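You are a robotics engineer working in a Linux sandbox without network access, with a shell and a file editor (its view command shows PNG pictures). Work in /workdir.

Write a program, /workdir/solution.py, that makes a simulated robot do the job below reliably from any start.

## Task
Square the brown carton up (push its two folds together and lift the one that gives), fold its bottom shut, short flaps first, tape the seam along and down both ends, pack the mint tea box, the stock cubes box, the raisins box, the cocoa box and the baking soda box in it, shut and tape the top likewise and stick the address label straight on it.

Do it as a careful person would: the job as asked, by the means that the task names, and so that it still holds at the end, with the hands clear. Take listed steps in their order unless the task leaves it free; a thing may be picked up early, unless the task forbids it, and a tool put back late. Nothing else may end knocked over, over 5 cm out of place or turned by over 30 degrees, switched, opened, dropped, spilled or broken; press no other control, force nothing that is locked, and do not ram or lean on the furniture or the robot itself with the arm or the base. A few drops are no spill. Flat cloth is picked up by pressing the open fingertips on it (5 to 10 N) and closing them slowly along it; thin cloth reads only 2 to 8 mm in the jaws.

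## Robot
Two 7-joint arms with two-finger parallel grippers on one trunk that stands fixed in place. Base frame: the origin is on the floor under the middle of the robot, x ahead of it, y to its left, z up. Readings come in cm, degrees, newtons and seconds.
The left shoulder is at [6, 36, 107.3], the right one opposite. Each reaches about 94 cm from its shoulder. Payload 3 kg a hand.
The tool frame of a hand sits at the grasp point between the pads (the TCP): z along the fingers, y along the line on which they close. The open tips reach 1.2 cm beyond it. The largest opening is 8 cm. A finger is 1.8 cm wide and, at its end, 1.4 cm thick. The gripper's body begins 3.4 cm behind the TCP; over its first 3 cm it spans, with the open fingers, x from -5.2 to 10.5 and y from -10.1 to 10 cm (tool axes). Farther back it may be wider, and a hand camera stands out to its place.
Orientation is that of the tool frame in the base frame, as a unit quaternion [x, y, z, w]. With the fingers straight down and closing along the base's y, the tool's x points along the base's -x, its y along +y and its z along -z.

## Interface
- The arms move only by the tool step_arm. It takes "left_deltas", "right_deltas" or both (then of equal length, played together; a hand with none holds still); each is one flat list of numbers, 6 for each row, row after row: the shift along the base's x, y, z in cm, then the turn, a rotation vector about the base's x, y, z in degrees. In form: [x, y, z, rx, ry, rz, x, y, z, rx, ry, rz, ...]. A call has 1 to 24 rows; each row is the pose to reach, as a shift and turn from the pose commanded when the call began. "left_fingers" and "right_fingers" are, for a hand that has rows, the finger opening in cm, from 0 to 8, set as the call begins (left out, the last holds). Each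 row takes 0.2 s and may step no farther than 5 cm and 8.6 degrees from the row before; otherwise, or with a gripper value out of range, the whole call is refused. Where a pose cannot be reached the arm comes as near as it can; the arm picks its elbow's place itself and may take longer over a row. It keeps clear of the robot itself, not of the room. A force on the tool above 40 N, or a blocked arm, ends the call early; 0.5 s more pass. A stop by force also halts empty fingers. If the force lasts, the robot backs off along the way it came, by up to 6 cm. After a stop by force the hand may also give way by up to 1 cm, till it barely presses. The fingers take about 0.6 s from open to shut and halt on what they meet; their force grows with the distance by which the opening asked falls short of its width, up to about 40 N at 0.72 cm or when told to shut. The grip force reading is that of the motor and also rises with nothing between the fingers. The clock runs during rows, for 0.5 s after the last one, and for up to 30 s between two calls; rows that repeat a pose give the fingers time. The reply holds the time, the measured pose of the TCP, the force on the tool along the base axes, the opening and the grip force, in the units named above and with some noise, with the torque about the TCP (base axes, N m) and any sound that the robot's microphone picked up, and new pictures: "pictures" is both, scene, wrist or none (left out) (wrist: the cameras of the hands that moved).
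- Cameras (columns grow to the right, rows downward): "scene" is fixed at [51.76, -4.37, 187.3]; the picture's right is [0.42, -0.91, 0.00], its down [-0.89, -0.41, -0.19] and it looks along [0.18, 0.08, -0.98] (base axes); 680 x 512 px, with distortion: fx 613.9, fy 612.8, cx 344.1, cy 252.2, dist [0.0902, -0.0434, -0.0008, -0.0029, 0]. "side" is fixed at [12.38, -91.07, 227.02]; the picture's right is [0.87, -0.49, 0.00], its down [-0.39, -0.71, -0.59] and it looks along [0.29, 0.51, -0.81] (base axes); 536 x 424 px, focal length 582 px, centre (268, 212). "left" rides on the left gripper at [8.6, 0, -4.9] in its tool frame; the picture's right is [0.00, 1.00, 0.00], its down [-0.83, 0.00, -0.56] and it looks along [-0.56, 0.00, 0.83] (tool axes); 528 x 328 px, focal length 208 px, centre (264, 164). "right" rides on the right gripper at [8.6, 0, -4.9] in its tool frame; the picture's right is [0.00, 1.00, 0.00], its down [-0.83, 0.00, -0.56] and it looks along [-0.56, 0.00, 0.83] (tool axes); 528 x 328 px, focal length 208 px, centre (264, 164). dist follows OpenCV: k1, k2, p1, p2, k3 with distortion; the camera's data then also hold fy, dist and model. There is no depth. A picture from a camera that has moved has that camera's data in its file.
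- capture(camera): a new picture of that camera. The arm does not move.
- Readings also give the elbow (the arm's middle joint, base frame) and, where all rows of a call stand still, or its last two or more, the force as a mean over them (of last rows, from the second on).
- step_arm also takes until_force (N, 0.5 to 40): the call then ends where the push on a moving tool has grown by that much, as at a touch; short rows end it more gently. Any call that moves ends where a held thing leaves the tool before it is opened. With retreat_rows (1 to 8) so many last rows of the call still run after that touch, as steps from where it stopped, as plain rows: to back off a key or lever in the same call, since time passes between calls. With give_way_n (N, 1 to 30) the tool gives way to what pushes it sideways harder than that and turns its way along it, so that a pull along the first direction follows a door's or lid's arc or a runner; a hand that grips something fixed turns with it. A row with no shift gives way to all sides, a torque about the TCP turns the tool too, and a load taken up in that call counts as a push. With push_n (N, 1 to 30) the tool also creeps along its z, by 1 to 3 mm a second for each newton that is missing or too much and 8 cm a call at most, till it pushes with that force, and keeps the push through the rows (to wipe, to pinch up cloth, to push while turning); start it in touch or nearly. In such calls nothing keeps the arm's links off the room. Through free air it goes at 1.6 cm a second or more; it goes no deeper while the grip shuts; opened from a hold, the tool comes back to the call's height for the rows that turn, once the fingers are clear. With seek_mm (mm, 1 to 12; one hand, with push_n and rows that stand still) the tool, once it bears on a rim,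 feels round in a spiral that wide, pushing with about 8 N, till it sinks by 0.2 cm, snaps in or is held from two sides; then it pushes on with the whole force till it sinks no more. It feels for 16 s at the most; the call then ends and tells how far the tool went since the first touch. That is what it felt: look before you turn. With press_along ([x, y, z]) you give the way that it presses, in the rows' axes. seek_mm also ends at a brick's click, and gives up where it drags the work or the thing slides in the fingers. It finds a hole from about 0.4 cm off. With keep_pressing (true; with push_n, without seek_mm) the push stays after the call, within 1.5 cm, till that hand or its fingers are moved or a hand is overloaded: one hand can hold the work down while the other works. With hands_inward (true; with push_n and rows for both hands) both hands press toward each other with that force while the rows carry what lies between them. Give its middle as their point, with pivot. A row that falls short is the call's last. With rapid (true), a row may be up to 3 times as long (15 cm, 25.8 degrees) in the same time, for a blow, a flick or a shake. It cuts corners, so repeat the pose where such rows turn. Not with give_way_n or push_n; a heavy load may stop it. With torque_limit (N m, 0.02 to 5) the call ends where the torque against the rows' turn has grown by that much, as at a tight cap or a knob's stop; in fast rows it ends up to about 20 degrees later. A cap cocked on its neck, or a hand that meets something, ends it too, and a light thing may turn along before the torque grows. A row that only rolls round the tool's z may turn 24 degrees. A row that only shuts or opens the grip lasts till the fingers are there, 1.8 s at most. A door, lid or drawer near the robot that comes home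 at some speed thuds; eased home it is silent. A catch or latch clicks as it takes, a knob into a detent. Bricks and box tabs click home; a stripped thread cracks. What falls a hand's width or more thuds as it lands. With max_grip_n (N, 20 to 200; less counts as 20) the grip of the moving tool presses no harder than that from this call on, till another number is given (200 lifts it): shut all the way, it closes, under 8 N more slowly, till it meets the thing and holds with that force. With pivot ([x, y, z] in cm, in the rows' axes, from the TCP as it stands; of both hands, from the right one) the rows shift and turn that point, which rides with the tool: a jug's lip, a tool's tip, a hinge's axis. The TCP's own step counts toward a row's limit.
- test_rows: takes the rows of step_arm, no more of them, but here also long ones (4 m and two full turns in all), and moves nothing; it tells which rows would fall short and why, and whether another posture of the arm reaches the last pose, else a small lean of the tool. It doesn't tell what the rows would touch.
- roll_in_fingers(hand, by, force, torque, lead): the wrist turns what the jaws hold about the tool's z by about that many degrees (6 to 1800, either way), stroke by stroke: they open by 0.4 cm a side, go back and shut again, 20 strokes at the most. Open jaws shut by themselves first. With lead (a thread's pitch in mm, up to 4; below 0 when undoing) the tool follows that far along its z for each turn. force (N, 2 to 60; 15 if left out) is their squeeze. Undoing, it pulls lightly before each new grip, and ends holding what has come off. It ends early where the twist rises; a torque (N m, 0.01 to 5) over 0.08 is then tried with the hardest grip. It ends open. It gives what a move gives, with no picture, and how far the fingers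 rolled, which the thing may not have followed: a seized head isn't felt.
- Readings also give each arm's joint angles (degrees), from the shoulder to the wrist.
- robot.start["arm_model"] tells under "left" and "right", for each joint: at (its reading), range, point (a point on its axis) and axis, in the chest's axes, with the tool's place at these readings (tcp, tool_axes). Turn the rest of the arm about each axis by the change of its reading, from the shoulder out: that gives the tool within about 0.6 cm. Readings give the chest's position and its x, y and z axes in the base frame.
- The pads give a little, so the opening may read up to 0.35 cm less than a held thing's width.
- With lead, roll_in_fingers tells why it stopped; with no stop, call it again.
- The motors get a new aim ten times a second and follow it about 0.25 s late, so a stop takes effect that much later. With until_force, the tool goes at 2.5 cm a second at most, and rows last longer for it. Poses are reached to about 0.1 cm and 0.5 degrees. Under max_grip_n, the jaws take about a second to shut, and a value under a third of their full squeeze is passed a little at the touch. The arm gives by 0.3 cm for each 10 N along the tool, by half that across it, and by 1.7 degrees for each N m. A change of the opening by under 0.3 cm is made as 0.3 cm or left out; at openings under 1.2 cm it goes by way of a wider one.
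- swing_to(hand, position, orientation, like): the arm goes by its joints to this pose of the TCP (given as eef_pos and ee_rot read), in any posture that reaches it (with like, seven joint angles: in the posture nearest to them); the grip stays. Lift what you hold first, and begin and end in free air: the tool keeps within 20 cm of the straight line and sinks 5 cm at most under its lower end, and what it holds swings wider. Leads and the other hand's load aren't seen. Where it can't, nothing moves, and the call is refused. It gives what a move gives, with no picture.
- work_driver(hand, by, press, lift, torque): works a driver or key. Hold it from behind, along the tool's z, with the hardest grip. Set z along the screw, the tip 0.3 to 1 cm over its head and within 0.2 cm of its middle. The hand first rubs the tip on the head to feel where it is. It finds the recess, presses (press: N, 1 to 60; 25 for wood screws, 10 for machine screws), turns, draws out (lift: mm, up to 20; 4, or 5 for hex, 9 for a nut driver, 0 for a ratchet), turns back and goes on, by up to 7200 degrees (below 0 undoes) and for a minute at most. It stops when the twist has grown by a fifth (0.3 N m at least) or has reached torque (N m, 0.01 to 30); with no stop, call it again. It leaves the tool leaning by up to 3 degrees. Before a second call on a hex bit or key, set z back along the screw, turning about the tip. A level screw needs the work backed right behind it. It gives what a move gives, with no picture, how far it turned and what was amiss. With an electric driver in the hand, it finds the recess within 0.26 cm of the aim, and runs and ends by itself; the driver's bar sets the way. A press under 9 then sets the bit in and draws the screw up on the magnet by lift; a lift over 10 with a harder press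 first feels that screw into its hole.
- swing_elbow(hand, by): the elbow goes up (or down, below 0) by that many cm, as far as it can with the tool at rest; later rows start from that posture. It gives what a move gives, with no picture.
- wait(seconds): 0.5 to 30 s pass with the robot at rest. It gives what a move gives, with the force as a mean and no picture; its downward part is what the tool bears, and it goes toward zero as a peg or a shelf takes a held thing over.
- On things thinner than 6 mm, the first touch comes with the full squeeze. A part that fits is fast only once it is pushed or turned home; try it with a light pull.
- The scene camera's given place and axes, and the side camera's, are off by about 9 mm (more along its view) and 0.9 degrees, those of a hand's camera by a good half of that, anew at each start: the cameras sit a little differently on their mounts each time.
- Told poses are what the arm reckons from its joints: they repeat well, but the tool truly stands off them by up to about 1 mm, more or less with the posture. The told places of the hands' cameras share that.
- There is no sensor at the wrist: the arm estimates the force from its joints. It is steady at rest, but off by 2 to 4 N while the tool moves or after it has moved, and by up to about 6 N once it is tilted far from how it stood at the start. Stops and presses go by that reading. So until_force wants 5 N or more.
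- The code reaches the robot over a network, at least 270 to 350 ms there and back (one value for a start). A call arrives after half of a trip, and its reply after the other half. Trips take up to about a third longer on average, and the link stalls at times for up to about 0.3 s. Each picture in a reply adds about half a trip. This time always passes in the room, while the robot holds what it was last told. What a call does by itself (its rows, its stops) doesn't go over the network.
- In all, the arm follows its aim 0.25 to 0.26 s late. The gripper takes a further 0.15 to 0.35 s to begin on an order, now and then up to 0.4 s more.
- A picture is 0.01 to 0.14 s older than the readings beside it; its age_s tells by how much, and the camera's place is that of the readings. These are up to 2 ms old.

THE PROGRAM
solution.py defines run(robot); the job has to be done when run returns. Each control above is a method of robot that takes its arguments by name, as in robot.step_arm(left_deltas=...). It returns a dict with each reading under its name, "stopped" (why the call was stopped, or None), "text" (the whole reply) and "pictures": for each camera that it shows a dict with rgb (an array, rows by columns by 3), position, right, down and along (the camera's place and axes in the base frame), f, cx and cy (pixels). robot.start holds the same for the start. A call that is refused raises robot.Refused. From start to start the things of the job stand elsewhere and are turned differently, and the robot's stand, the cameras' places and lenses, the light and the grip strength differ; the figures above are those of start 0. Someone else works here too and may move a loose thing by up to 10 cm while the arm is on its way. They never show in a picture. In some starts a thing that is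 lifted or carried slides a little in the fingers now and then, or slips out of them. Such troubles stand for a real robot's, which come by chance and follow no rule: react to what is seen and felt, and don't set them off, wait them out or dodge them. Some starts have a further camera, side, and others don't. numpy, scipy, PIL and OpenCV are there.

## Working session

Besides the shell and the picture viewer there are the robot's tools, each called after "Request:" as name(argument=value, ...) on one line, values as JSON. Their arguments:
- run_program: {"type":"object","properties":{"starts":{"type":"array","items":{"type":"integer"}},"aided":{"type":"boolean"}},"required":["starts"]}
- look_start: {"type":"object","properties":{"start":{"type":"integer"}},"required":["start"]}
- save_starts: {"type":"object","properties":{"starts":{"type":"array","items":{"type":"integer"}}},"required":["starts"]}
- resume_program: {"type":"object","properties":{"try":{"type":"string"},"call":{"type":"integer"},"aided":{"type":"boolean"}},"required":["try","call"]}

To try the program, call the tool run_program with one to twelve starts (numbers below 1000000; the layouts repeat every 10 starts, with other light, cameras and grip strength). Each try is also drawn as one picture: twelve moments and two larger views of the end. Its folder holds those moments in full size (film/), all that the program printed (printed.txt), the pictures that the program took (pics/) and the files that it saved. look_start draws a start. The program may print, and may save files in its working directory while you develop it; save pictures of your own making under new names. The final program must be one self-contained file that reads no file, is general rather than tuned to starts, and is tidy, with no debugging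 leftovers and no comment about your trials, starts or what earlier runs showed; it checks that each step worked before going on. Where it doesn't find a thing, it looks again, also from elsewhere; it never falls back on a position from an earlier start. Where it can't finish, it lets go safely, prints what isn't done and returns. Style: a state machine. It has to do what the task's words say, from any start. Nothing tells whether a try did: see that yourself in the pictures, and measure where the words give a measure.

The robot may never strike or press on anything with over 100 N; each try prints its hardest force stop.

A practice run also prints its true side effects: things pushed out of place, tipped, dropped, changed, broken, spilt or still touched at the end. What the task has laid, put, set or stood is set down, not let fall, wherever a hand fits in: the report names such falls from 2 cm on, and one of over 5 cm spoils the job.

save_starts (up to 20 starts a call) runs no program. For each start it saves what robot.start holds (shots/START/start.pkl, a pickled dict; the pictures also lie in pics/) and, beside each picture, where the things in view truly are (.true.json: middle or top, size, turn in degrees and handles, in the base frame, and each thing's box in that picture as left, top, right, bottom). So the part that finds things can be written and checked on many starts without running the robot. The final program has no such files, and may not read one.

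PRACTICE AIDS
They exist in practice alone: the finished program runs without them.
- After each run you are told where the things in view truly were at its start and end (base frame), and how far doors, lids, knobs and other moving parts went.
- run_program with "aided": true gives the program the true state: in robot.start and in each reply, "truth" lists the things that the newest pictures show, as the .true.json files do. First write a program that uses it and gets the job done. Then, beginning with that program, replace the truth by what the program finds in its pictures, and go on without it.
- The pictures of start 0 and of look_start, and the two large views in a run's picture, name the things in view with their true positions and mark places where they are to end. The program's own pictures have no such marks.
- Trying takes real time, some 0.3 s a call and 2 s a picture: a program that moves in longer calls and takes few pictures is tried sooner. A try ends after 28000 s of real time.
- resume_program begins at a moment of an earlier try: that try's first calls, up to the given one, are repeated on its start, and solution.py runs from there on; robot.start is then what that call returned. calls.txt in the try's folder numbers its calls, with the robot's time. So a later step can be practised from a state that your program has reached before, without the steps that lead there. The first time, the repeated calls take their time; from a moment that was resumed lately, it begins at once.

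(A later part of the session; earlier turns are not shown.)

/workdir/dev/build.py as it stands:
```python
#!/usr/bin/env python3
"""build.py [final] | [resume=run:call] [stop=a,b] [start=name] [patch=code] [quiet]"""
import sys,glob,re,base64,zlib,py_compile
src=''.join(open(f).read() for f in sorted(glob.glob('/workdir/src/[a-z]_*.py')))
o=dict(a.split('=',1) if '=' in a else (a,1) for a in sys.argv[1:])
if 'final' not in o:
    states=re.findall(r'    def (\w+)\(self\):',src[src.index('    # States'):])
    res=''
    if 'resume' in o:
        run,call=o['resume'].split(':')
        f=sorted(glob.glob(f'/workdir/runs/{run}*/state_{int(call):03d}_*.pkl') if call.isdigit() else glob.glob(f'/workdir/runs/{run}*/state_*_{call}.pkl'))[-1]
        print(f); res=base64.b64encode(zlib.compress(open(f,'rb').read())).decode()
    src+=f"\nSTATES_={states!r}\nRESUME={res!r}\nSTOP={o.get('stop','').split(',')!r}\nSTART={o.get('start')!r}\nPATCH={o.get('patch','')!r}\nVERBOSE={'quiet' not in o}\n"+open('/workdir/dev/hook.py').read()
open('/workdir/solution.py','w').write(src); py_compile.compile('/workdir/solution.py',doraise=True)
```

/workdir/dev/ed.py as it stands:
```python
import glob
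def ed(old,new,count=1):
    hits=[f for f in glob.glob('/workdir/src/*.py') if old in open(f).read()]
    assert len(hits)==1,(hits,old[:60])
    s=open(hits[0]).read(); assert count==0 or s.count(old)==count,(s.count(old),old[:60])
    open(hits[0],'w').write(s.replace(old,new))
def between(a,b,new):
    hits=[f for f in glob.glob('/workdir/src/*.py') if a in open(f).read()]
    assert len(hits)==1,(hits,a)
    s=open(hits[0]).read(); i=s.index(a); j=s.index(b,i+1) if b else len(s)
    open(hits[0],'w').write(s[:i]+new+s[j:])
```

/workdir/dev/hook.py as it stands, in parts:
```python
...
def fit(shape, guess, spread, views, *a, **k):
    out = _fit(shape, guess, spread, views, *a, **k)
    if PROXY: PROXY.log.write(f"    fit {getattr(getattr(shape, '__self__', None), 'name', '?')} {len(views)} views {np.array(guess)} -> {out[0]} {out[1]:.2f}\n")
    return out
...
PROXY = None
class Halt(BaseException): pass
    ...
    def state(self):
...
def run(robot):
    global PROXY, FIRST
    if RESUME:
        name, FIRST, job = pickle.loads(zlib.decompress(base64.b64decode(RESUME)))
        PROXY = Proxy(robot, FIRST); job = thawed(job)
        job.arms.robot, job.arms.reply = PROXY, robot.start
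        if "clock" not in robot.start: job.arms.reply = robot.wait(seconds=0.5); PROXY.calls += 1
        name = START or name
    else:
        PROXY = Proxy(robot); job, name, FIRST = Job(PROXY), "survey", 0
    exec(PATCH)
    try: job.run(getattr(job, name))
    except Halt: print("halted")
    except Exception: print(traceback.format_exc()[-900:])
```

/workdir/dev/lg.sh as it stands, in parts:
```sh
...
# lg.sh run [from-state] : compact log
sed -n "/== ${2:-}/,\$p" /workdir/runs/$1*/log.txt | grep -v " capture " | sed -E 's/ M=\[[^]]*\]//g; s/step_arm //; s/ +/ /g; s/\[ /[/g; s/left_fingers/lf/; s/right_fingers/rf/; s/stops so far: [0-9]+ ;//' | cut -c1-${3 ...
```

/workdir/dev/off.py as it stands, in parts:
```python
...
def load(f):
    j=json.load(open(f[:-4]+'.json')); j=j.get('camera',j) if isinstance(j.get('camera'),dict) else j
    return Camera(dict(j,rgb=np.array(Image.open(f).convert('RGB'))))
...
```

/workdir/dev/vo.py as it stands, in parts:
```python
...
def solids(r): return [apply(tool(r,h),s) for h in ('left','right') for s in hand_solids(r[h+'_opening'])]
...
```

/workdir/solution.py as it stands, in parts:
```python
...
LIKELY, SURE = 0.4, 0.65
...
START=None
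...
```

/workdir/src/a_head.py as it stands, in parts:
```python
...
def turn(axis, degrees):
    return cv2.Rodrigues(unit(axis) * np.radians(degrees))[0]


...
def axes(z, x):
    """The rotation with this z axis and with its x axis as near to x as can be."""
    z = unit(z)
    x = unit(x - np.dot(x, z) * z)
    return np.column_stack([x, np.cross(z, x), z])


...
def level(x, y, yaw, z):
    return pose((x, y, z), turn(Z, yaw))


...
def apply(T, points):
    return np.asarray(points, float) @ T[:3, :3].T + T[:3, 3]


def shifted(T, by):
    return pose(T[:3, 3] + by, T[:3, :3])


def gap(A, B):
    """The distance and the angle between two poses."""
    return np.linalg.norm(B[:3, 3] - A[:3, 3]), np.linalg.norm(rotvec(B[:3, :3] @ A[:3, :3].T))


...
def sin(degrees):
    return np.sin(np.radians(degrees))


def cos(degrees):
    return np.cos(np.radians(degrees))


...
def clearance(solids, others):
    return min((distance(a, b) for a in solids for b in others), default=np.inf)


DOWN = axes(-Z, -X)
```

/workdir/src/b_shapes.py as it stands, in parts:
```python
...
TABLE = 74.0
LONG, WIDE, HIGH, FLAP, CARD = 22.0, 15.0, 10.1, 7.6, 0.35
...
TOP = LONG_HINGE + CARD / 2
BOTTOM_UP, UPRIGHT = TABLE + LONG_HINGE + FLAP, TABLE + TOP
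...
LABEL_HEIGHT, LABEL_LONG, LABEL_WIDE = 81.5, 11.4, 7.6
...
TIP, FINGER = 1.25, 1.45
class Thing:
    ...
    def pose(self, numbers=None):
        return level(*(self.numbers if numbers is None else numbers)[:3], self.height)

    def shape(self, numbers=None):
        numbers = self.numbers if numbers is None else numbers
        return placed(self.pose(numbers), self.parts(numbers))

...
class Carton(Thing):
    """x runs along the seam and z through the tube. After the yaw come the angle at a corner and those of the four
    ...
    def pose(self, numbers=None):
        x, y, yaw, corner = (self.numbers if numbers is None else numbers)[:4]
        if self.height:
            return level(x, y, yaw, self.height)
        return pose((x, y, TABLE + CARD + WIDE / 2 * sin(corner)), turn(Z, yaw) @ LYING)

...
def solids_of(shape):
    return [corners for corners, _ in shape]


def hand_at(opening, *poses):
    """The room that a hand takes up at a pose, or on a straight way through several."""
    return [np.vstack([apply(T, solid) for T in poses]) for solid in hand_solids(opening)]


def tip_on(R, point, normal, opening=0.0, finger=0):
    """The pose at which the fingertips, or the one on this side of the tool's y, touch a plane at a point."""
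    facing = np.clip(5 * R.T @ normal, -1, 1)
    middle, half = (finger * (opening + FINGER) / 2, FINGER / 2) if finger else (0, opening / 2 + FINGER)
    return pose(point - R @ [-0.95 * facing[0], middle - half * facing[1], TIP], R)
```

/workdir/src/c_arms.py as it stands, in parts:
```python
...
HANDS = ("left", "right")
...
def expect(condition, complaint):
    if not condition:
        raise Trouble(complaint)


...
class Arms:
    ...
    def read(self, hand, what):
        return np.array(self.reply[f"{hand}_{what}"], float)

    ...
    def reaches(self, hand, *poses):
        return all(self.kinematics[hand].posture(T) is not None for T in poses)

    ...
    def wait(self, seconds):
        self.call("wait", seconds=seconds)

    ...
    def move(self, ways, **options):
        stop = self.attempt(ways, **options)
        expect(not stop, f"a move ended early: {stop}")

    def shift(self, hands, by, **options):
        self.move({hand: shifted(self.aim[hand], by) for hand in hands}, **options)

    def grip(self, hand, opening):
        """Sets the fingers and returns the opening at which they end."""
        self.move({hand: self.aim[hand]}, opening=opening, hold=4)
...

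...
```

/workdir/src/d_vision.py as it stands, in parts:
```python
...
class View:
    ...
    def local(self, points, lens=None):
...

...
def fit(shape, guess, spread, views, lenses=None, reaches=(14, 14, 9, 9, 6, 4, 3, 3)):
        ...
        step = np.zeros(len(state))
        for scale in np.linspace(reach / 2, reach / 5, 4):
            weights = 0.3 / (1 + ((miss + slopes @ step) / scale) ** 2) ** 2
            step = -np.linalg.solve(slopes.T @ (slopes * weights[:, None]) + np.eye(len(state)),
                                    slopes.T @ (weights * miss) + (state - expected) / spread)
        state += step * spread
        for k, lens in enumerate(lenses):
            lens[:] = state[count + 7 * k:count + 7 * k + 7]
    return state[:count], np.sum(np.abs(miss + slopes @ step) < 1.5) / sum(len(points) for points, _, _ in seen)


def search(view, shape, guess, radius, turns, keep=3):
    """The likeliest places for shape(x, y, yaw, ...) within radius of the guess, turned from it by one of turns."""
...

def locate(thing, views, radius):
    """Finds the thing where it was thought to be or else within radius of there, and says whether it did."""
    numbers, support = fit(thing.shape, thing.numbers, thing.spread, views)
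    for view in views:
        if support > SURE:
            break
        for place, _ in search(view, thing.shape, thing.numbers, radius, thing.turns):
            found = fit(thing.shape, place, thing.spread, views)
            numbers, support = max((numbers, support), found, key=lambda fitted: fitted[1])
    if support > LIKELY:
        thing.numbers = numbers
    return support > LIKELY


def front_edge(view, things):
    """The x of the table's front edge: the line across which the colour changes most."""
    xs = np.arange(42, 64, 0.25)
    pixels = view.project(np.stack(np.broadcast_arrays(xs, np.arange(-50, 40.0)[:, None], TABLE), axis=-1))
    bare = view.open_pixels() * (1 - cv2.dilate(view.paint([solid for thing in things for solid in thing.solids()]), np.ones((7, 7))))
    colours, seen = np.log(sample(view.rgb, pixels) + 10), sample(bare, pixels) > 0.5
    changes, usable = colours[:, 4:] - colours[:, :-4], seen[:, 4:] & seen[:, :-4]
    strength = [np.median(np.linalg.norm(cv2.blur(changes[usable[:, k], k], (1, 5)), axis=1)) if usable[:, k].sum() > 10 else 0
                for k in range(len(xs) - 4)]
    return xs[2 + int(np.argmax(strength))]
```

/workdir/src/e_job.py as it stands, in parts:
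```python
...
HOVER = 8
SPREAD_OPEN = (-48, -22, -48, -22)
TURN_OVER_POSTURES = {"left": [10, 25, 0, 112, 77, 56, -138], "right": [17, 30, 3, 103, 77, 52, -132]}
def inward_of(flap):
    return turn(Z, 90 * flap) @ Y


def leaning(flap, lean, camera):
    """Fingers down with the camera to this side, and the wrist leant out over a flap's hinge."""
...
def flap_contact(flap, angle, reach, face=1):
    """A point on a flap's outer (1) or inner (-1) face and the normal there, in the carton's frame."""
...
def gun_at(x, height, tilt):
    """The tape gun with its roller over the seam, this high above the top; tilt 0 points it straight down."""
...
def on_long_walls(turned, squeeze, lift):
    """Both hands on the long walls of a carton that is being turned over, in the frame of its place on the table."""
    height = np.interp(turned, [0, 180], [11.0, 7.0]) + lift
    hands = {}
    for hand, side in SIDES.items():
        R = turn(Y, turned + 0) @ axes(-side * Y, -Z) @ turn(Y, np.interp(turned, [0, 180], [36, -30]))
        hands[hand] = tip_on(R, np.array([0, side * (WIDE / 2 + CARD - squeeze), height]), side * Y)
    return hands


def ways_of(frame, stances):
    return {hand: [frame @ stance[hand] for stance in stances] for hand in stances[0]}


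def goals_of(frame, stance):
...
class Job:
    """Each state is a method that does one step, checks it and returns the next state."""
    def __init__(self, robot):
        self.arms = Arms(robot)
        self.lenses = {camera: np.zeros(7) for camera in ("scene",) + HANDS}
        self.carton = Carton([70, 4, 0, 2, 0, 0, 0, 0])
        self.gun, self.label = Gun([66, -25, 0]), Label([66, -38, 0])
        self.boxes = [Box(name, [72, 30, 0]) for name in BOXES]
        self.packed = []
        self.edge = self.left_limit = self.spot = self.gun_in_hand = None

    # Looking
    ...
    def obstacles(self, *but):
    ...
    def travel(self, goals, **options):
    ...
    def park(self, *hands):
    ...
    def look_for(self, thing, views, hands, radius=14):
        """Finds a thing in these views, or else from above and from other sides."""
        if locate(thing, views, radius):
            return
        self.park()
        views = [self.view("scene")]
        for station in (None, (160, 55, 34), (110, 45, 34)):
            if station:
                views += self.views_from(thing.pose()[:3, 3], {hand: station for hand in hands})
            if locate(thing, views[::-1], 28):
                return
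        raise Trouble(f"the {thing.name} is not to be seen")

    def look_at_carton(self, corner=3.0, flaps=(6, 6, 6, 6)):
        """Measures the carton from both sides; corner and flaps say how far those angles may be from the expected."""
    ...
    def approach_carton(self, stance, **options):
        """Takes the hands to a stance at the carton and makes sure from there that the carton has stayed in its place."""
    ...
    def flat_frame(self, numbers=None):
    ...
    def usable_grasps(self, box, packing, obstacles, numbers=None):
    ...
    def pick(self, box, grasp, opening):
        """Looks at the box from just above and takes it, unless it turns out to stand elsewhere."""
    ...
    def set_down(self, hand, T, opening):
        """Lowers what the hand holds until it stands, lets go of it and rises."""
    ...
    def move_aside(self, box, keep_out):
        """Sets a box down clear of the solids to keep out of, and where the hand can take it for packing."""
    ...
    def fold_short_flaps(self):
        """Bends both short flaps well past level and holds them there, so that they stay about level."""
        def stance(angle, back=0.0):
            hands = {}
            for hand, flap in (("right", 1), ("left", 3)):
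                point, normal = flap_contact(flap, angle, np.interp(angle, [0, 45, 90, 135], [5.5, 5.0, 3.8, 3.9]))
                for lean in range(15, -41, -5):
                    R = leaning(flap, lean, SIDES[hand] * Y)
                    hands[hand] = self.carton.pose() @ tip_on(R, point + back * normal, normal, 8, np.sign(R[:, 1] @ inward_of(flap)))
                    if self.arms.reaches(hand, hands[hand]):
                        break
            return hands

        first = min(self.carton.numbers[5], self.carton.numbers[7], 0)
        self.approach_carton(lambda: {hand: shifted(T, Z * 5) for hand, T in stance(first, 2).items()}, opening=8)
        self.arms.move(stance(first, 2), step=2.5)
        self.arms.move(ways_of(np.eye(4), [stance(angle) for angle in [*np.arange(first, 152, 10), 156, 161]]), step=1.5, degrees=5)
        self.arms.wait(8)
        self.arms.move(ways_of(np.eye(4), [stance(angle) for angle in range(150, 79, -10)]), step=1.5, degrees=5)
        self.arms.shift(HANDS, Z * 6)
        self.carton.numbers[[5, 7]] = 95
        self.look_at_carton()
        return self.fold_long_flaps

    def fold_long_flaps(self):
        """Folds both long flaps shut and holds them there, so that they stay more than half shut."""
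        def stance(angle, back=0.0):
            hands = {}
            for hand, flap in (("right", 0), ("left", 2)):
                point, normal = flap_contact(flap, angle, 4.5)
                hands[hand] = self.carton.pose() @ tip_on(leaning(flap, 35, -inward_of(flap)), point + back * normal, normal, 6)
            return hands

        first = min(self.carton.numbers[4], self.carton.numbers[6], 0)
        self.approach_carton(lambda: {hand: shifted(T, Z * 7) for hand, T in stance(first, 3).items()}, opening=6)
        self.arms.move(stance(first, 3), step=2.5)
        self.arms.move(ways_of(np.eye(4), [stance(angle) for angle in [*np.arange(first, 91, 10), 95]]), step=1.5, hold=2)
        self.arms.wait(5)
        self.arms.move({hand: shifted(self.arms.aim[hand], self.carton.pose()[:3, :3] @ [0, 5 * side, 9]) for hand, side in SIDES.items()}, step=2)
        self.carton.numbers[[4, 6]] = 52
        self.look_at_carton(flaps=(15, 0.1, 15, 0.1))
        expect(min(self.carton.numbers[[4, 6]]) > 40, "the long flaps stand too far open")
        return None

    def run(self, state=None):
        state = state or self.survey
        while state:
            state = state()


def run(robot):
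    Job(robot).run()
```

```bash
cd /workdir/dev; python3 - <<'E'
from ed import *
ed("""    return state[:count], np.sum(np.abs(miss + slopes @ step) < 1.5) / sum(len(points) for points, _, _ in seen)
""","""    middle = np.vstack(solids_of(shape(state[:count]))).mean(axis=0)
    allowed = np.repeat([max(1.5, 0.25 * view.focal[0] / np.linalg.norm(view.local(middle))) for view in views],
                        [clear.sum() for _, _, clear in seen])
    return state[:count], np.sum(np.abs(miss + slopes @ step) < allowed) / sum(len(points) for points, _, _ in seen)
""")
between("def locate(thing, views, radius):","def front_edge",'''def locate(thing, views, radius, taken):
    """Finds the thing where it was thought to be or else within radius of there, but not in the room that is taken."""
    numbers, support = fit(thing.shape, thing.numbers, thing.spread, views)
    for view in views:
        if support > SURE:
            break
        for place, _ in search(view, thing.shape, thing.numbers, radius, thing.turns):
            if clearance([np.array([[*place[:2], TABLE + 0.5]])], taken) > 1:
                found = fit(thing.shape, place, thing.spread, views)
                numbers, support = max((numbers, support), found, key=lambda fitted: fitted[1])
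    if support > LIKELY:
        thing.numbers = numbers
    return support > LIKELY


''')
ed("""        if locate(thing, views, radius):
            return
""","""        taken = self.carton.solids() + self.gun.solids() if thing in self.boxes else []
        if locate(thing, views, radius, taken):
            return
""")
ed("locate(thing, views[::-1], 28)","locate(thing, views[::-1], 28, taken)")
ed("""        self.arms.move(ways_of(np.eye(4), [stance(angle) for angle in range(150, 79, -10)]), step=1.5, degrees=5)
        self.arms.shift(HANDS, Z * 6)
""","""        self.arms.move(ways_of(np.eye(4), [stance(angle) for angle in range(150, 79, -10)] + [stance(80, 10)]), step=2, degrees=5)
""")
ed("""    height = np.interp(turned, [0, 180], [11.0, 7.0]) + lift""","""    height = np.interp(turned, [0, 180], [BOTTOM_UP - 1.6, UPRIGHT + 1.6]) - TABLE + lift""")
ed("turn(Y, turned + 0)","turn(Y, turned)")
ed("""        self.packed = []
        self.edge = self.left_limit = self.spot = self.gun_in_hand = None
""","""        self.stacks = ([], [])
        self.edge = self.left_limit = self.spot = self.gun_grasp = None
""")
ed("SPREAD_OPEN =","END = LONG / 2 + CARD\nSTACKS = {\"mint tea\": 1, \"stock cubes\": -1, \"raisins\": -1, \"cocoa\": 1, \"baking soda\": -1}\nLABEL_PITCH = 42\nSPREAD_OPEN =")
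ed("        self.stacks = ([], [])\n","        self.packed = []\n")
between("""        expect(min(self.carton.numbers[[4, 6]]) > 40""","    def run(self, state=None):",'''        expect(min(self.carton.numbers[[4, 6]]) > 40, "the long flaps stand too far open")
        return self.take_gun

    def take_gun(self):
        """Takes the tape gun by the front of its handle, as deep as the label's feeder lets the hand come."""
        for _ in range(3):
            before = self.gun.pose()
            self.travel({"right": before @ pose((5.6, 0, 12), DOWN)}, opening=5)
            self.look_for(self.gun, [self.view("right")], ["right"])
            if gap(before, self.gun.pose())[0] < 1.5:
                break
        grasps = [pose((5.6, 0, height), DOWN) for height in (0.0, 0.7, 1.4)]
        self.gun_grasp = next((grasp for grasp in grasps if clearance(hand_at(5, self.gun.pose() @ grasp), self.label.solids()) > 0.3), grasps[-1])
        T = self.gun.pose() @ self.gun_grasp
        self.arms.move({"right": [shifted(T, Z * 8), shifted(T, Z * 3.5)]}, step=2.5)
        self.arms.move({"right": T}, step=0.6, until_force=10)
        self.arms.load["right"] = [apply(np.linalg.inv(T), solid) for solid in self.gun.solids()]
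        expect(1.7 < self.arms.grip("right", 0) < 2.7, "the gun's handle is not in the fingers")
        self.arms.shift(["right"], Z * 8, step=2)
        return self.tape

    def tape(self):
        """Rolls the tape up the far end, along the seam and down the near end while the left hand holds the flaps."""
        def roll(*places, **options):
            self.arms.move({"right": [self.carton.pose() @ gun_at(*place) @ self.gun_grasp for place in places]}, **options)

        def holding(place, height):
            R, x, y = place
            return self.carton.pose() @ tip_on(R, np.array([x, y, TOP + height]), Z, 4)

        near, far = (turn(Y, -25) @ DOWN, -8, 0), (turn(X, -45) @ axes(-Z, Y), 6, 5)
        self.view("right")
        self.approach_carton(lambda: {"right": self.carton.pose() @ gun_at(END + 5, 4, 0) @ self.gun_grasp}, step=3, degrees=6)
        self.view("right"), self.view("left")
        self.travel({"left": holding(near, 7)}, opening=4)
        self.arms.move({"left": holding(near, -0.5)}, step=1, hold=2)
        roll((END + 4, -5.5, 0), step=2)
        roll((END + 1.75, -5.5, 0), step=1, hold=2)
        roll((END + 0.2, -5.5, 0), step=0.3, hold=2)
        roll((END + 0.2, 0, 0), step=0.6, hold=2)
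        roll(*[(END - 0.1 + 0.3 * cos(by), 0.9 * sin(by), by / 9) for by in (22, 45, 67, 90)], (END - 8, 0.9, 10), step=0.6, degrees=3, hold=2)
        self.arms.move({"left": [holding(near, 4), shifted(holding(near, 4), self.carton.pose()[:3, 1] * 18),
                                 shifted(holding(far, 5), self.carton.pose()[:3, 1] * 12), holding(far, 2)]})
        self.arms.move({"left": holding(far, -0.8)}, step=0.7, hold=2)
        roll((END - 12, 1.0, 0), (0.3 - END, 1.05, 0), step=0.8, degrees=2, hold=2)
        roll((-END - 0.8, 1.6, 15), (-END - 2, 0.9, 40), (-END - 2.1, -0.9, 80), step=3, degrees=6)
        roll((-END - 0.75, -0.9, 80), step=0.5, hold=2)
        roll((-END - 0.75, -5.9, 80), step=0.6, hold=2)
        roll((-END - 0.85, -5.9, 58), (-END - 0.85, -5.9, 35), step=3, degrees=6)
        roll((-END - 11, -5.9, 35), step=2)
        self.arms.move({"left": shifted(holding(far, 6), self.carton.pose()[:3, 1] * 4)}, step=2)
        self.carton.numbers[4:] = 90
        return self.return_gun

    def return_gun(self):
        T = self.gun.pose() @ self.gun_grasp
        self.travel({"right": shifted(T, Z * 6)}, step=3.5, degrees=7)
        self.set_down("right", T, 5)
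        self.look_at_carton(flaps=(3, 0.1, 3, 0.1))
        return self.turn_over if self.carton.height == BOTTOM_UP else self.take_label

    def turn_over(self):
        """Holds the carton between both hands, lifts it and rolls it over its ends."""
        self.approach_carton(lambda: goals_of(self.flat_frame(), on_long_walls(0, -3, 0)), opening=8, like=TURN_OVER_POSTURES)
        frame = self.flat_frame()
        self.arms.move(goals_of(frame, on_long_walls(0, -0.3, 0)), step=1, hold=2)
        self.arms.move(goals_of(frame, on_long_walls(0, 0.4, 0)), step=0.4, hold=3)
        lifts = [(0, 2), (20, 5), *[(turned, 7.5) for turned in range(45, 136, 15)], (150, 7), (165, 5), (180, 2)]
        self.arms.move(ways_of(frame, [on_long_walls(turned, 0.4, lift) for turned, lift in lifts]), step=2, degrees=5, hold=2)
        self.arms.move(goals_of(frame, on_long_walls(180, 0.4, 0)), step=0.5, hold=2)
        self.arms.move(goals_of(frame, on_long_walls(180, -4, 0.1)), step=1.5)
        self.carton = Carton([*self.carton.numbers[:3], 180 - self.carton.numbers[3], 0, 0, 0, 0], UPRIGHT)
        self.look_at_carton()
        return self.spread_flaps

    def spread_flaps(self):
        """Bends the top flaps outward, so that the hand fits in with a box."""
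        def stance(flaps, angle, back=0.0):
            hands = {}
            for hand, flap in zip(("right", "left"), flaps):
                point, normal = flap_contact(flap, angle, 5.3, face=-1)
                for lean in range(20, -41, -5):
                    hands[hand] = self.carton.pose() @ tip_on(leaning(flap, lean, -inward_of(flap)), point + back * normal, normal)
                    if self.arms.reaches(hand, hands[hand]):
                        break
            return hands

        for flaps, last in (((0, 2), -80), ((1, 3), -42)):
            first = max(*self.carton.numbers[4:][list(flaps)], 0)
            self.approach_carton(lambda: {hand: shifted(T, Z * 6) for hand, T in stance(flaps, first, 2).items()}, opening=0)
            self.arms.move(stance(flaps, first, 2), step=2)
            self.arms.move(ways_of(np.eye(4), [stance(flaps, angle) for angle in np.linspace(first, last, 8)]), step=1.5, degrees=5)
            self.arms.wait(4)
            self.arms.move(ways_of(np.eye(4), [stance(flaps, 0.7 * last), stance(flaps, 0.45 * last, 1)]), step=1.5, degrees=5)
            self.carton.numbers[4:][list(flaps)] = 0.58 * last
        self.look_at_carton(flaps=(12,) * 4)
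        expect(np.all(self.carton.numbers[4:] < (-30, -6, -30, -6)), "the flaps do not stay open")
        self.park("right")
        return self.pack

    def pack(self):
        """Puts the next box on one of two stacks in the carton's middle, where the short flaps pass them."""
        box = self.boxes[0]
        grasp, opening = next(self.usable_grasps(box, True, self.obstacles(box)), (None, None))
        if grasp is None:
            self.move_aside(box, [])
            return self.pack
        if not self.pick(box, grasp, opening):
            return self.pack
        side = STACKS[box.name]
        below = sum(other.size[2] for other in self.packed if STACKS[other.name] == side)
        place = self.carton.pose() @ level(0, 3.1 * side, 0 if grasp[1, 0] * side > 0 else 180, CARD - TOP + below + box.size[2] / 2)
        self.travel({"left": shifted(place @ grasp, Z * (14 - below))})
        self.view("left")
        self.set_down("left", place @ grasp, opening)
        self.arms.move({"left": shifted(place @ grasp, Z * (14 - below))})
        self.view("left")
        self.packed.append(self.boxes.pop(0))
        if self.boxes:
            return self.pack
        self.look_at_carton()
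        return self.fold_short_flaps

    def take_label(self):
        """Pinches the end of the label that stands out from its feeder and peels it off."""
        for _ in range(3):
            before = self.label.pose()
            self.travel({"right": before @ on_label(-2, 6)}, opening=3)
            self.look_for(self.label, [self.view("right")], ["right"])
            if gap(before, self.label.pose())[0] < 1.5:
                break
        T = self.label.pose()
        self.arms.move({"right": [T @ on_label(-2, 3), T @ on_label(-1.5, 1.2), T @ on_label(1.6, 0.1)]}, step=1)
        self.arms.grip("right", 0)
        self.arms.move({"right": [T @ on_label(1.6, 1.5), T @ on_label(1.6, 5)]}, step=0.5)
        self.arms.move({"right": T @ on_label(-2, 14)}, step=1)
        self.view("right")
        return self.lay_label

    def lay_label(self):
        def place():
            return self.carton.pose() @ pose((0, 3.4, TOP))

        self.approach_carton(lambda: {"right": place() @ on_label(1.8, 12)})
        self.view("left"), self.view("right")
        self.arms.move({"right": [place() @ on_label(*at) for at in ((4.5, 8), (4.3, 6.5), (3.2, 5), (2.6, 3.5), (2.2, 2.2))]}, step=0.5, hold=2)
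        self.view("left")
        self.arms.grip("right", 2)
        self.arms.move({"right": place() @ on_label(-3, 2.8)}, step=0.5)
        self.arms.move({"right": place() @ on_label(-8, 8)}, step=2)
        self.look_at_carton(flaps=(0.1,) * 4)
        return None

''')
ed("def ways_of(frame, stances):",'''def on_label(past, height):
    """The hand with its fingertips this far past the label's near end and this high above it, in the label's frame."""
    R = turn(Y, -LABEL_PITCH) @ axes(-Z, -Y)
    return pose(np.array([past - LABEL_LONG / 2, 0, height]) - TIP * R[:, 2], R)


def ways_of(frame, stances):''')
ed("""            hands[hand] = self.carton.pose() @ tip_on(leaning(flap, 35""","""            hands[hand] = self.carton.pose() @ tip_on(leaning(flap, 35""")
E
ls ../runs/039_start1 | grep state; python3 - <<'E'
s=open('/workdir/dev/hook.py').read()
s=s.replace('        name = START or name\n','        name = START or name\n        for k, v in Job(PROXY).__dict__.items() if "arm_model" in robot.start else (): job.__dict__.setdefault(k, v)\n')
open('/workdir/dev/hook.py','w').write(s)
E
./build.py resume=039:fold_long_flaps stop=pack
```

```text
state_000_survey.pkl
state_014_make_room.pkl
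state_038_slide_flat.pkl
state_048_make_room.pkl
state_048_slide_flat.pkl
state_048_square_up.pkl
state_064_stand_up.pkl
state_081_fold_short_flaps.pkl
state_095_fold_long_flaps.pkl
/workdir/runs/039_start1/state_095_fold_long_flaps.pkl
```

Request:
resume_program(try="runs/039_start1", call=95, aided=true)

```text
start 1: the program ran to its end; ended at 310 s after 39 calls; force stops 1, the hardest at 40 N; side effects: lp gun is still touched; picture: runs/040_start1/film.png
truly, at the start (base frame, cm): brown carton middle [71.0, 15.5, 74.2], turned -90.0 degrees; mint tea box middle [83.2, 30.3, 76.0], turned 168.0 degrees; brown carton inside top [66.5, 15.5, 81.8], turned -90.0 degrees; stock cubes box middle [59.7, 45.1, 75.3], turned 111.0 degrees; raisins box middle [69.4, 36.4, 75.6], turned 167.0 degrees; cocoa box middle [82.6, 39.1, 76.0], turned 175.0 degrees; baking soda box middle [89.3, 21.3, 75.5], turned -49.0 degrees; address label middle [74.1, -33.5, 81.5], turned -95.0 degrees; brown carton back bottom flap middle [62.1, 0.5, 75.1], turned to 0.0 degrees (shut 90.0, open 0.0); green tape gun middle [70.5, -17.2, 76.9], turned -7.0 degrees; brown carton left bottom flap middle [62.5, 19.0, 74.8], turned to 0.0 degrees (shut 90.0, open 0.0); brown carton back wall middle [71.0, 0.5, 75.1], turned to 178.0 degrees (shut 90.0, open 0.0); brown carton front bottom flap middle [62.1, 15.5, 74.2], turned to 0.0 degrees (shut 90.0, open 0.0); brown carton left wall middle [71.0, 19.0, 74.8], turned to 2.0 degrees (shut 90.0, open 0.0); label feeder middle [76.7, -33.7, 77.7], turned -95.0 degrees; brown carton back top flap middle [79.9, 0.5, 75.1], turned to 0.0 degrees (shut 90.0, open 0.0)
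truly, at the end (base frame, cm): brown carton middle [67.1, 11.4, 86.6], turned 164.0 degrees; mint tea box middle [73.2, 42.3, 76.0], turned 0.0 degrees; brown carton inside top [65.0, 4.1, 91.1], turned 164.0 degrees; stock cubes box middle [59.7, 45.1, 75.3], turned 111.0 degrees; raisins box middle [57.2, 36.6, 75.6], turned 180.0 degrees; cocoa box middle [82.6, 39.1, 76.0], turned 175.0 degrees; baking soda box middle [89.3, 21.3, 75.5], turned -49.0 degrees; address label middle [74.1, -33.5, 81.5], turned -95.0 degrees; green tape gun middle [40.0, 10.9, 104.2], turned -16.0 degrees; brown carton front bottom flap middle [66.1, 7.8, 91.7], turned to 90.4 degrees (shut 90.0, open 0.0); brown carton left bottom flap middle [71.9, 2.1, 91.1], turned to 93.6 degrees (shut 90.0, open 0.0); brown carton back bottom flap middle [63.6, 0.5, 91.7], turned to 90.3 degrees (shut 90.0, open 0.0); brown carton left wall middle [75.5, 1.0, 86.6], turned to 88.6 degrees (shut 90.0, open 0.0); brown carton right bottom flap middle [57.7, 6.1, 91.2], turned to 91.5 degrees (shut 90.0, open 0.0); brown carton back wall middle [62.5, -3.2, 86.6], turned to 91.4 degrees (shut 90.0, open 0.0); brown carton front top flap middle [67.1, 11.3, 77.8], turned to 1.7 degrees (shut 90.0, open 0.0)
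truly, parts that move: brown carton back bottom flap turns from 90 (shut) to 0 (open) degrees: 0 at the start, -2.3 to 90.4 on the way, 90.3 at the end; brown carton left bottom flap turns from 90 (shut) to 0 (open) degrees: 0 at the start, 0 to 155.2 on the way, 93.6 at the end; brown carton back wall turns from 90 (shut) to 0 (open) degrees: 178 at the start, 45 to 178 on the way, 91.4 at the end; brown carton front bottom flap turns from 90 (shut) to 0 (open) degrees: 0 at the start, -0.7 to 90.5 on the way, 90.4 at the end; brown carton left wall turns from 90 (shut) to 0 (open) degrees: 2 at the start, 2 to 135 on the way, 88.6 at the end; brown carton back top flap turns from 90 (shut) to 0 (open) degrees: 0 at the start, 0 to 1.7 on the way, 1.7 at the end; brown carton left top flap turns from 90 (shut) to 0 (open) degrees: 0 at the start, 0 to 0 on the way, 0 at the end; brown carton front top flap turns from 90 (shut) to 0 (open) degrees: 0 at the start, 0 to 1.7 on the way, 1.7 at the end
fold_long_flaps #105 t=237 [ 64.6   3.9 -17.   89.2  52.2  96.1  53.1  93. ]
take_gun #111 t=250 [ 64.6   3.9 -17.   89.2  52.2  96.1  53.1  93. ]
tape #133 t=308 [ 64.6   3.9 -17.   89.2  90.   90.   90.   90. ]
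return_gun #134 t=309 [ 64.6   3.9 -17.   89.2  90.   90.   90.   90. ]

    state = state()
  File "solution.py", line 1297, in state
    return method(self)
  File "solution.py", line 1124, in return_gun
    self.travel({"right": shifted(T, Z * 6)}, step=3.5, degrees=7)
    ~~~~~~~~~~~^^^^^^^^^^^^^^^^^^^^^^^^^^^^^^^^^^^^^^^^^^^^^^^^^^^
  File "solution.py", line 775, in travel
    self.arms.travel(goals, self.floor(), **options)
    ~~~~~~~~~~~~~~~~^^^^^^^^^^^^^^^^^^^^^^^^^^^^^^^^
  File "solution.py", line 412, in travel
    expect(not stop or re.search("reach|near", stop), f"a move ended early: {stop}")
    ~~~~~~^^^^^^^^^^^^^^^^^^^^^^^^^^^^^^^^^^^^^^^^^^^^^^^^^^^^^^^^^^^^^^^^^^^^^^^^^^
  File "solution.py", line 252, in expect
    raise Trouble(complaint)
<run_path>.Trouble: a move ended early: stopped in row 3 (right hand): the force on the tool passed its limit at 40 N (the readings are from after the stop); the commanded pose is now the measured one
```

```bash
cd /workdir; sed -n '/== take_gun/,$p' runs/040_start1/log.txt | grep -v " capture " | sed -E 's/step_arm //; s/ +/ /g; s/\[ /[/g' | cut -c1-250
```

```text
== take_gun
#106 right_fingers=5.0 t=241.9 |r n=12 p=[66.5 -18.4 88.9] F=[-1.2 -1.1 1.3] M=[-0.01, -0.06, -0.04] o=4.96 q=[18, 27, -2, 109, 1, 44, 22] 
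 fit tape gun 1 views [61. -17.8 -6.5] -> [61.1 -17.8 -6.6] 0.78
#108 t=244.2 |r n=4 p=[66.7 -18.5 80.4] F=[-1.9 1.6 -1.9] M=[-0.33, -0.13, -0.06] o=4.96 q=[18, 36, -2, 108, 2, 35, 21] 
#109 until_force=10 t=246.4 |r n=6 p=[66.7 -18.5 76.9] F=[-0.1 0.7 -0.1] M=[-0.09, 0.03, 0.08] o=4.96 q=[18, 41, -2, 107, 2, 32, 21] 
#110 right_fingers=0.0 t=248.5 |r n=4 p=[66.7 -18.5 76.9] F=[-0.1 0.8 -0.2] M=[-0.05, 0.13, -0.03] o=2.21 q=[18, 41, -2, 107, 2, 32, 22] 
#111 t=250.2 |r n=4 p=[66.6 -18.5 84.9] F=[-0.1 0. -4.5] M=[0.03, 0.41, -0.08] o=2.18 q=[18, 32, -2, 109, 1, 40, 22] 
 carton [64.6 3.9 -17. 89.2 52.2 96.1 53.1 93. ] {'fbf': 51, 'bbf': 50, 'bw': 91, 'rbf': 90, 'lbf': 94, 'rw': 89, 'lw': 89, 'ftf': 1, 'btf': 2, 'ltf': 0} cpu 0.1
== tape
#113 t=256.4 |r n=24 p=[79.2 -6. 117.7] F=[-0.9 1.3 -0.6] M=[-0.37, 0.32, -0.3] o=2.18 q=[6, 29, 11, 81, 71, 52, 58] 
#114 t=258.9 |r n=8 p=[83.3 -1.8 113.8] F=[-2.1 2.9 0. ] M=[-0.4, 0.16, -0.35] o=2.18 q=[2, 44, 20, 70, 93, 54, 62] 
 fit carton 1 views [64.6 3.9 -17. 89.2 52.2 96.1 53.1 93. ] -> [64.7 3.9 -17. 89.2 52.2 96.1 53. 93. ] 0.98
#118 left_fingers=4.0 t=263.4 |l n=10 p=[57.2 6.1 100.3] F=[1.4 -0.4 0.6] M=[0.1, 0.06, -0.01] o=3.99 q=[-78, -14, 109, 132, 17, 20, 3] 
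#119 t=266.3 |l n=10 p=[57.2 6.2 93.3] F=[0.3 -1.4 11.8] M=[0.26, 0.08, 0.03] o=3.89 q=[-97, -21, 131, 132, 34, 12, -9] 
#120 t=268.2 |r n=5 p=[82.4 -1.6 104.3] F=[-1.3 2.5 -0.8] M=[-0.34, 0.28, -0.24] o=2.18 q=[3, 49, 19, 74, 97, 56, 52] 
#121 t=270.0 |r n=5 p=[80.2 -0.9 104.3] F=[-2. 2. 0.2] M=[-0.25, 0.27, -0.47] o=2.18 q=[2, 45, 20, 80, 100, 55, 49] 
#122 t=272.5 |r n=8 p=[79. -0.6 104.3] F=[2.8 0.1 -1.7] M=[-0.17, -0.6, -0.4] o=2.23 q=[1, 43, 21, 84, 101, 55, 46] 
#123 t=275.7 |r n=12 p=[78.9 -0.4 110. ] F=[-1.8 1.2 2.1] M=[-0.36, -0.04, -0.83] o=2.23 q=[1, 38, 21, 84, 100, 54, 51] heard: rip, rip
#124 t=281.4 |r n=24 p=[67.9 2.9 111.1] F=[0. 0.1 6.7] M=[-0.24, 0.23, -0.27] o=2.21 q=[0, 22, 26, 106, 112, 53, 32] heard: rip, rip, rip
#125 t=286.2 |l n=20 p=[71.8 7.2 95.4] F=[1.4 3.1 0.8] M=[-0.14, -0.06, -0.04] o=3.99 q=[-135, -50, 134, 80, 78, 88, -123] 
#126 t=288.2 |l n=6 p=[71.7 7.1 93.3] F=[-2.2 0.8 15.4] M=[0.11, 0.2, -0.09] o=3.99 q=[-136, -52, 134, 80, 79, 87, -125] 
#127 t=293.1 |r n=20 p=[57.2 6.2 110.8] F=[-3.4 2.3 -0.3] M=[-0.13, 0.13, -0.45] o=2.18 q=[1, 10, 31, 123, 125, 53, 34] heard: rip, rip, rip
#128 t=296.9 |r n=15 p=[35.4 12.9 97.4] F=[-2. 2.3 0.2] M=[-0.38, 0.55, -0.38] o=2.23 q=[14, 12, 38, 145, 156, 64, -76] the left forearm leant on something, up to 4 N
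#129 t=298.7 |r n=5 p=[36.6 12.5 97.3] F=[-4.8 3. 0. ] M=[-0.36, 0.54, -0.4] o=2.23 q=[13, 12, 38, 145, 154, 64, -76] 
#130 t=301.8 |r n=11 p=[36.7 12.4 92.3] F=[-4.3 3.8 0.3] M=[-0.32, 0.71, -0.31] o=2.23 q=[14, 22, 35, 143, 152, 68, -82] heard: rip
#131 t=304.2 |r n=8 p=[45.5 9.8 102.7] F=[-8.5 3.2 1.3] M=[-0.21, 0.77, -0.7] o=2.23 q=[4, 9, 38, 138, 142, 58, -18] heard: snap
#132 t=306.2 |r n=6 p=[36. 12.7 102.6] F=[0.1 2.9 -0.4] M=[-0.33, 0.33, -0.22] o=2.23 q=[10, 2, 44, 146, 156, 58, -23] 
#133 t=307.9 |l n=4 p=[73. 11. 99.4] F=[1.5 -0.3 0.2] M=[0.15, 0.01, -0.1] o=3.99 q=[-139, -48, 132, 78, 75, 93, -122] 
 carton [64.6 3.9 -17. 89.2 90. 90. 90. 90. ] {'fbf': 90, 'bbf': 90, 'bw': 91, 'rbf': 92, 'lbf': 94, 'rw': 89, 'lw': 89, 'ftf': 2, 'btf': 2, 'ltf': 0, 'rtf': 0} cpu 0.2
== return_gun
#134 t=309.4 |r n=24 p=[36.3 12. 106.6] F=[-2.3 3.2 -1.2] M=[-0.28, 0.44, -0.43] o=2.21 q=[10, -8, 43, 145, 155, 52, -15] the left upper arm leant on something, up to 33 N ; stops so far: 1, the hardest at 40 N ; stopped in row 3 (right hand): the fo
!! a move ended early: stopped in row 3 (right hand): the force on the tool passed its limit at 40 N (the readings are from after the stop); the commanded pose is now the measured one
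 carton [64.6 3.9 -17. 89.2 90. 90. 90. 90. ] {'fbf': 90, 'bbf': 90, 'bw': 91, 'rbf': 92, 'lbf': 94, 'rw': 89, 'lw': 89, 'ftf': 2, 'btf': 2, 'ltf': 0, 'rtf': 0} cpu 0.0
```

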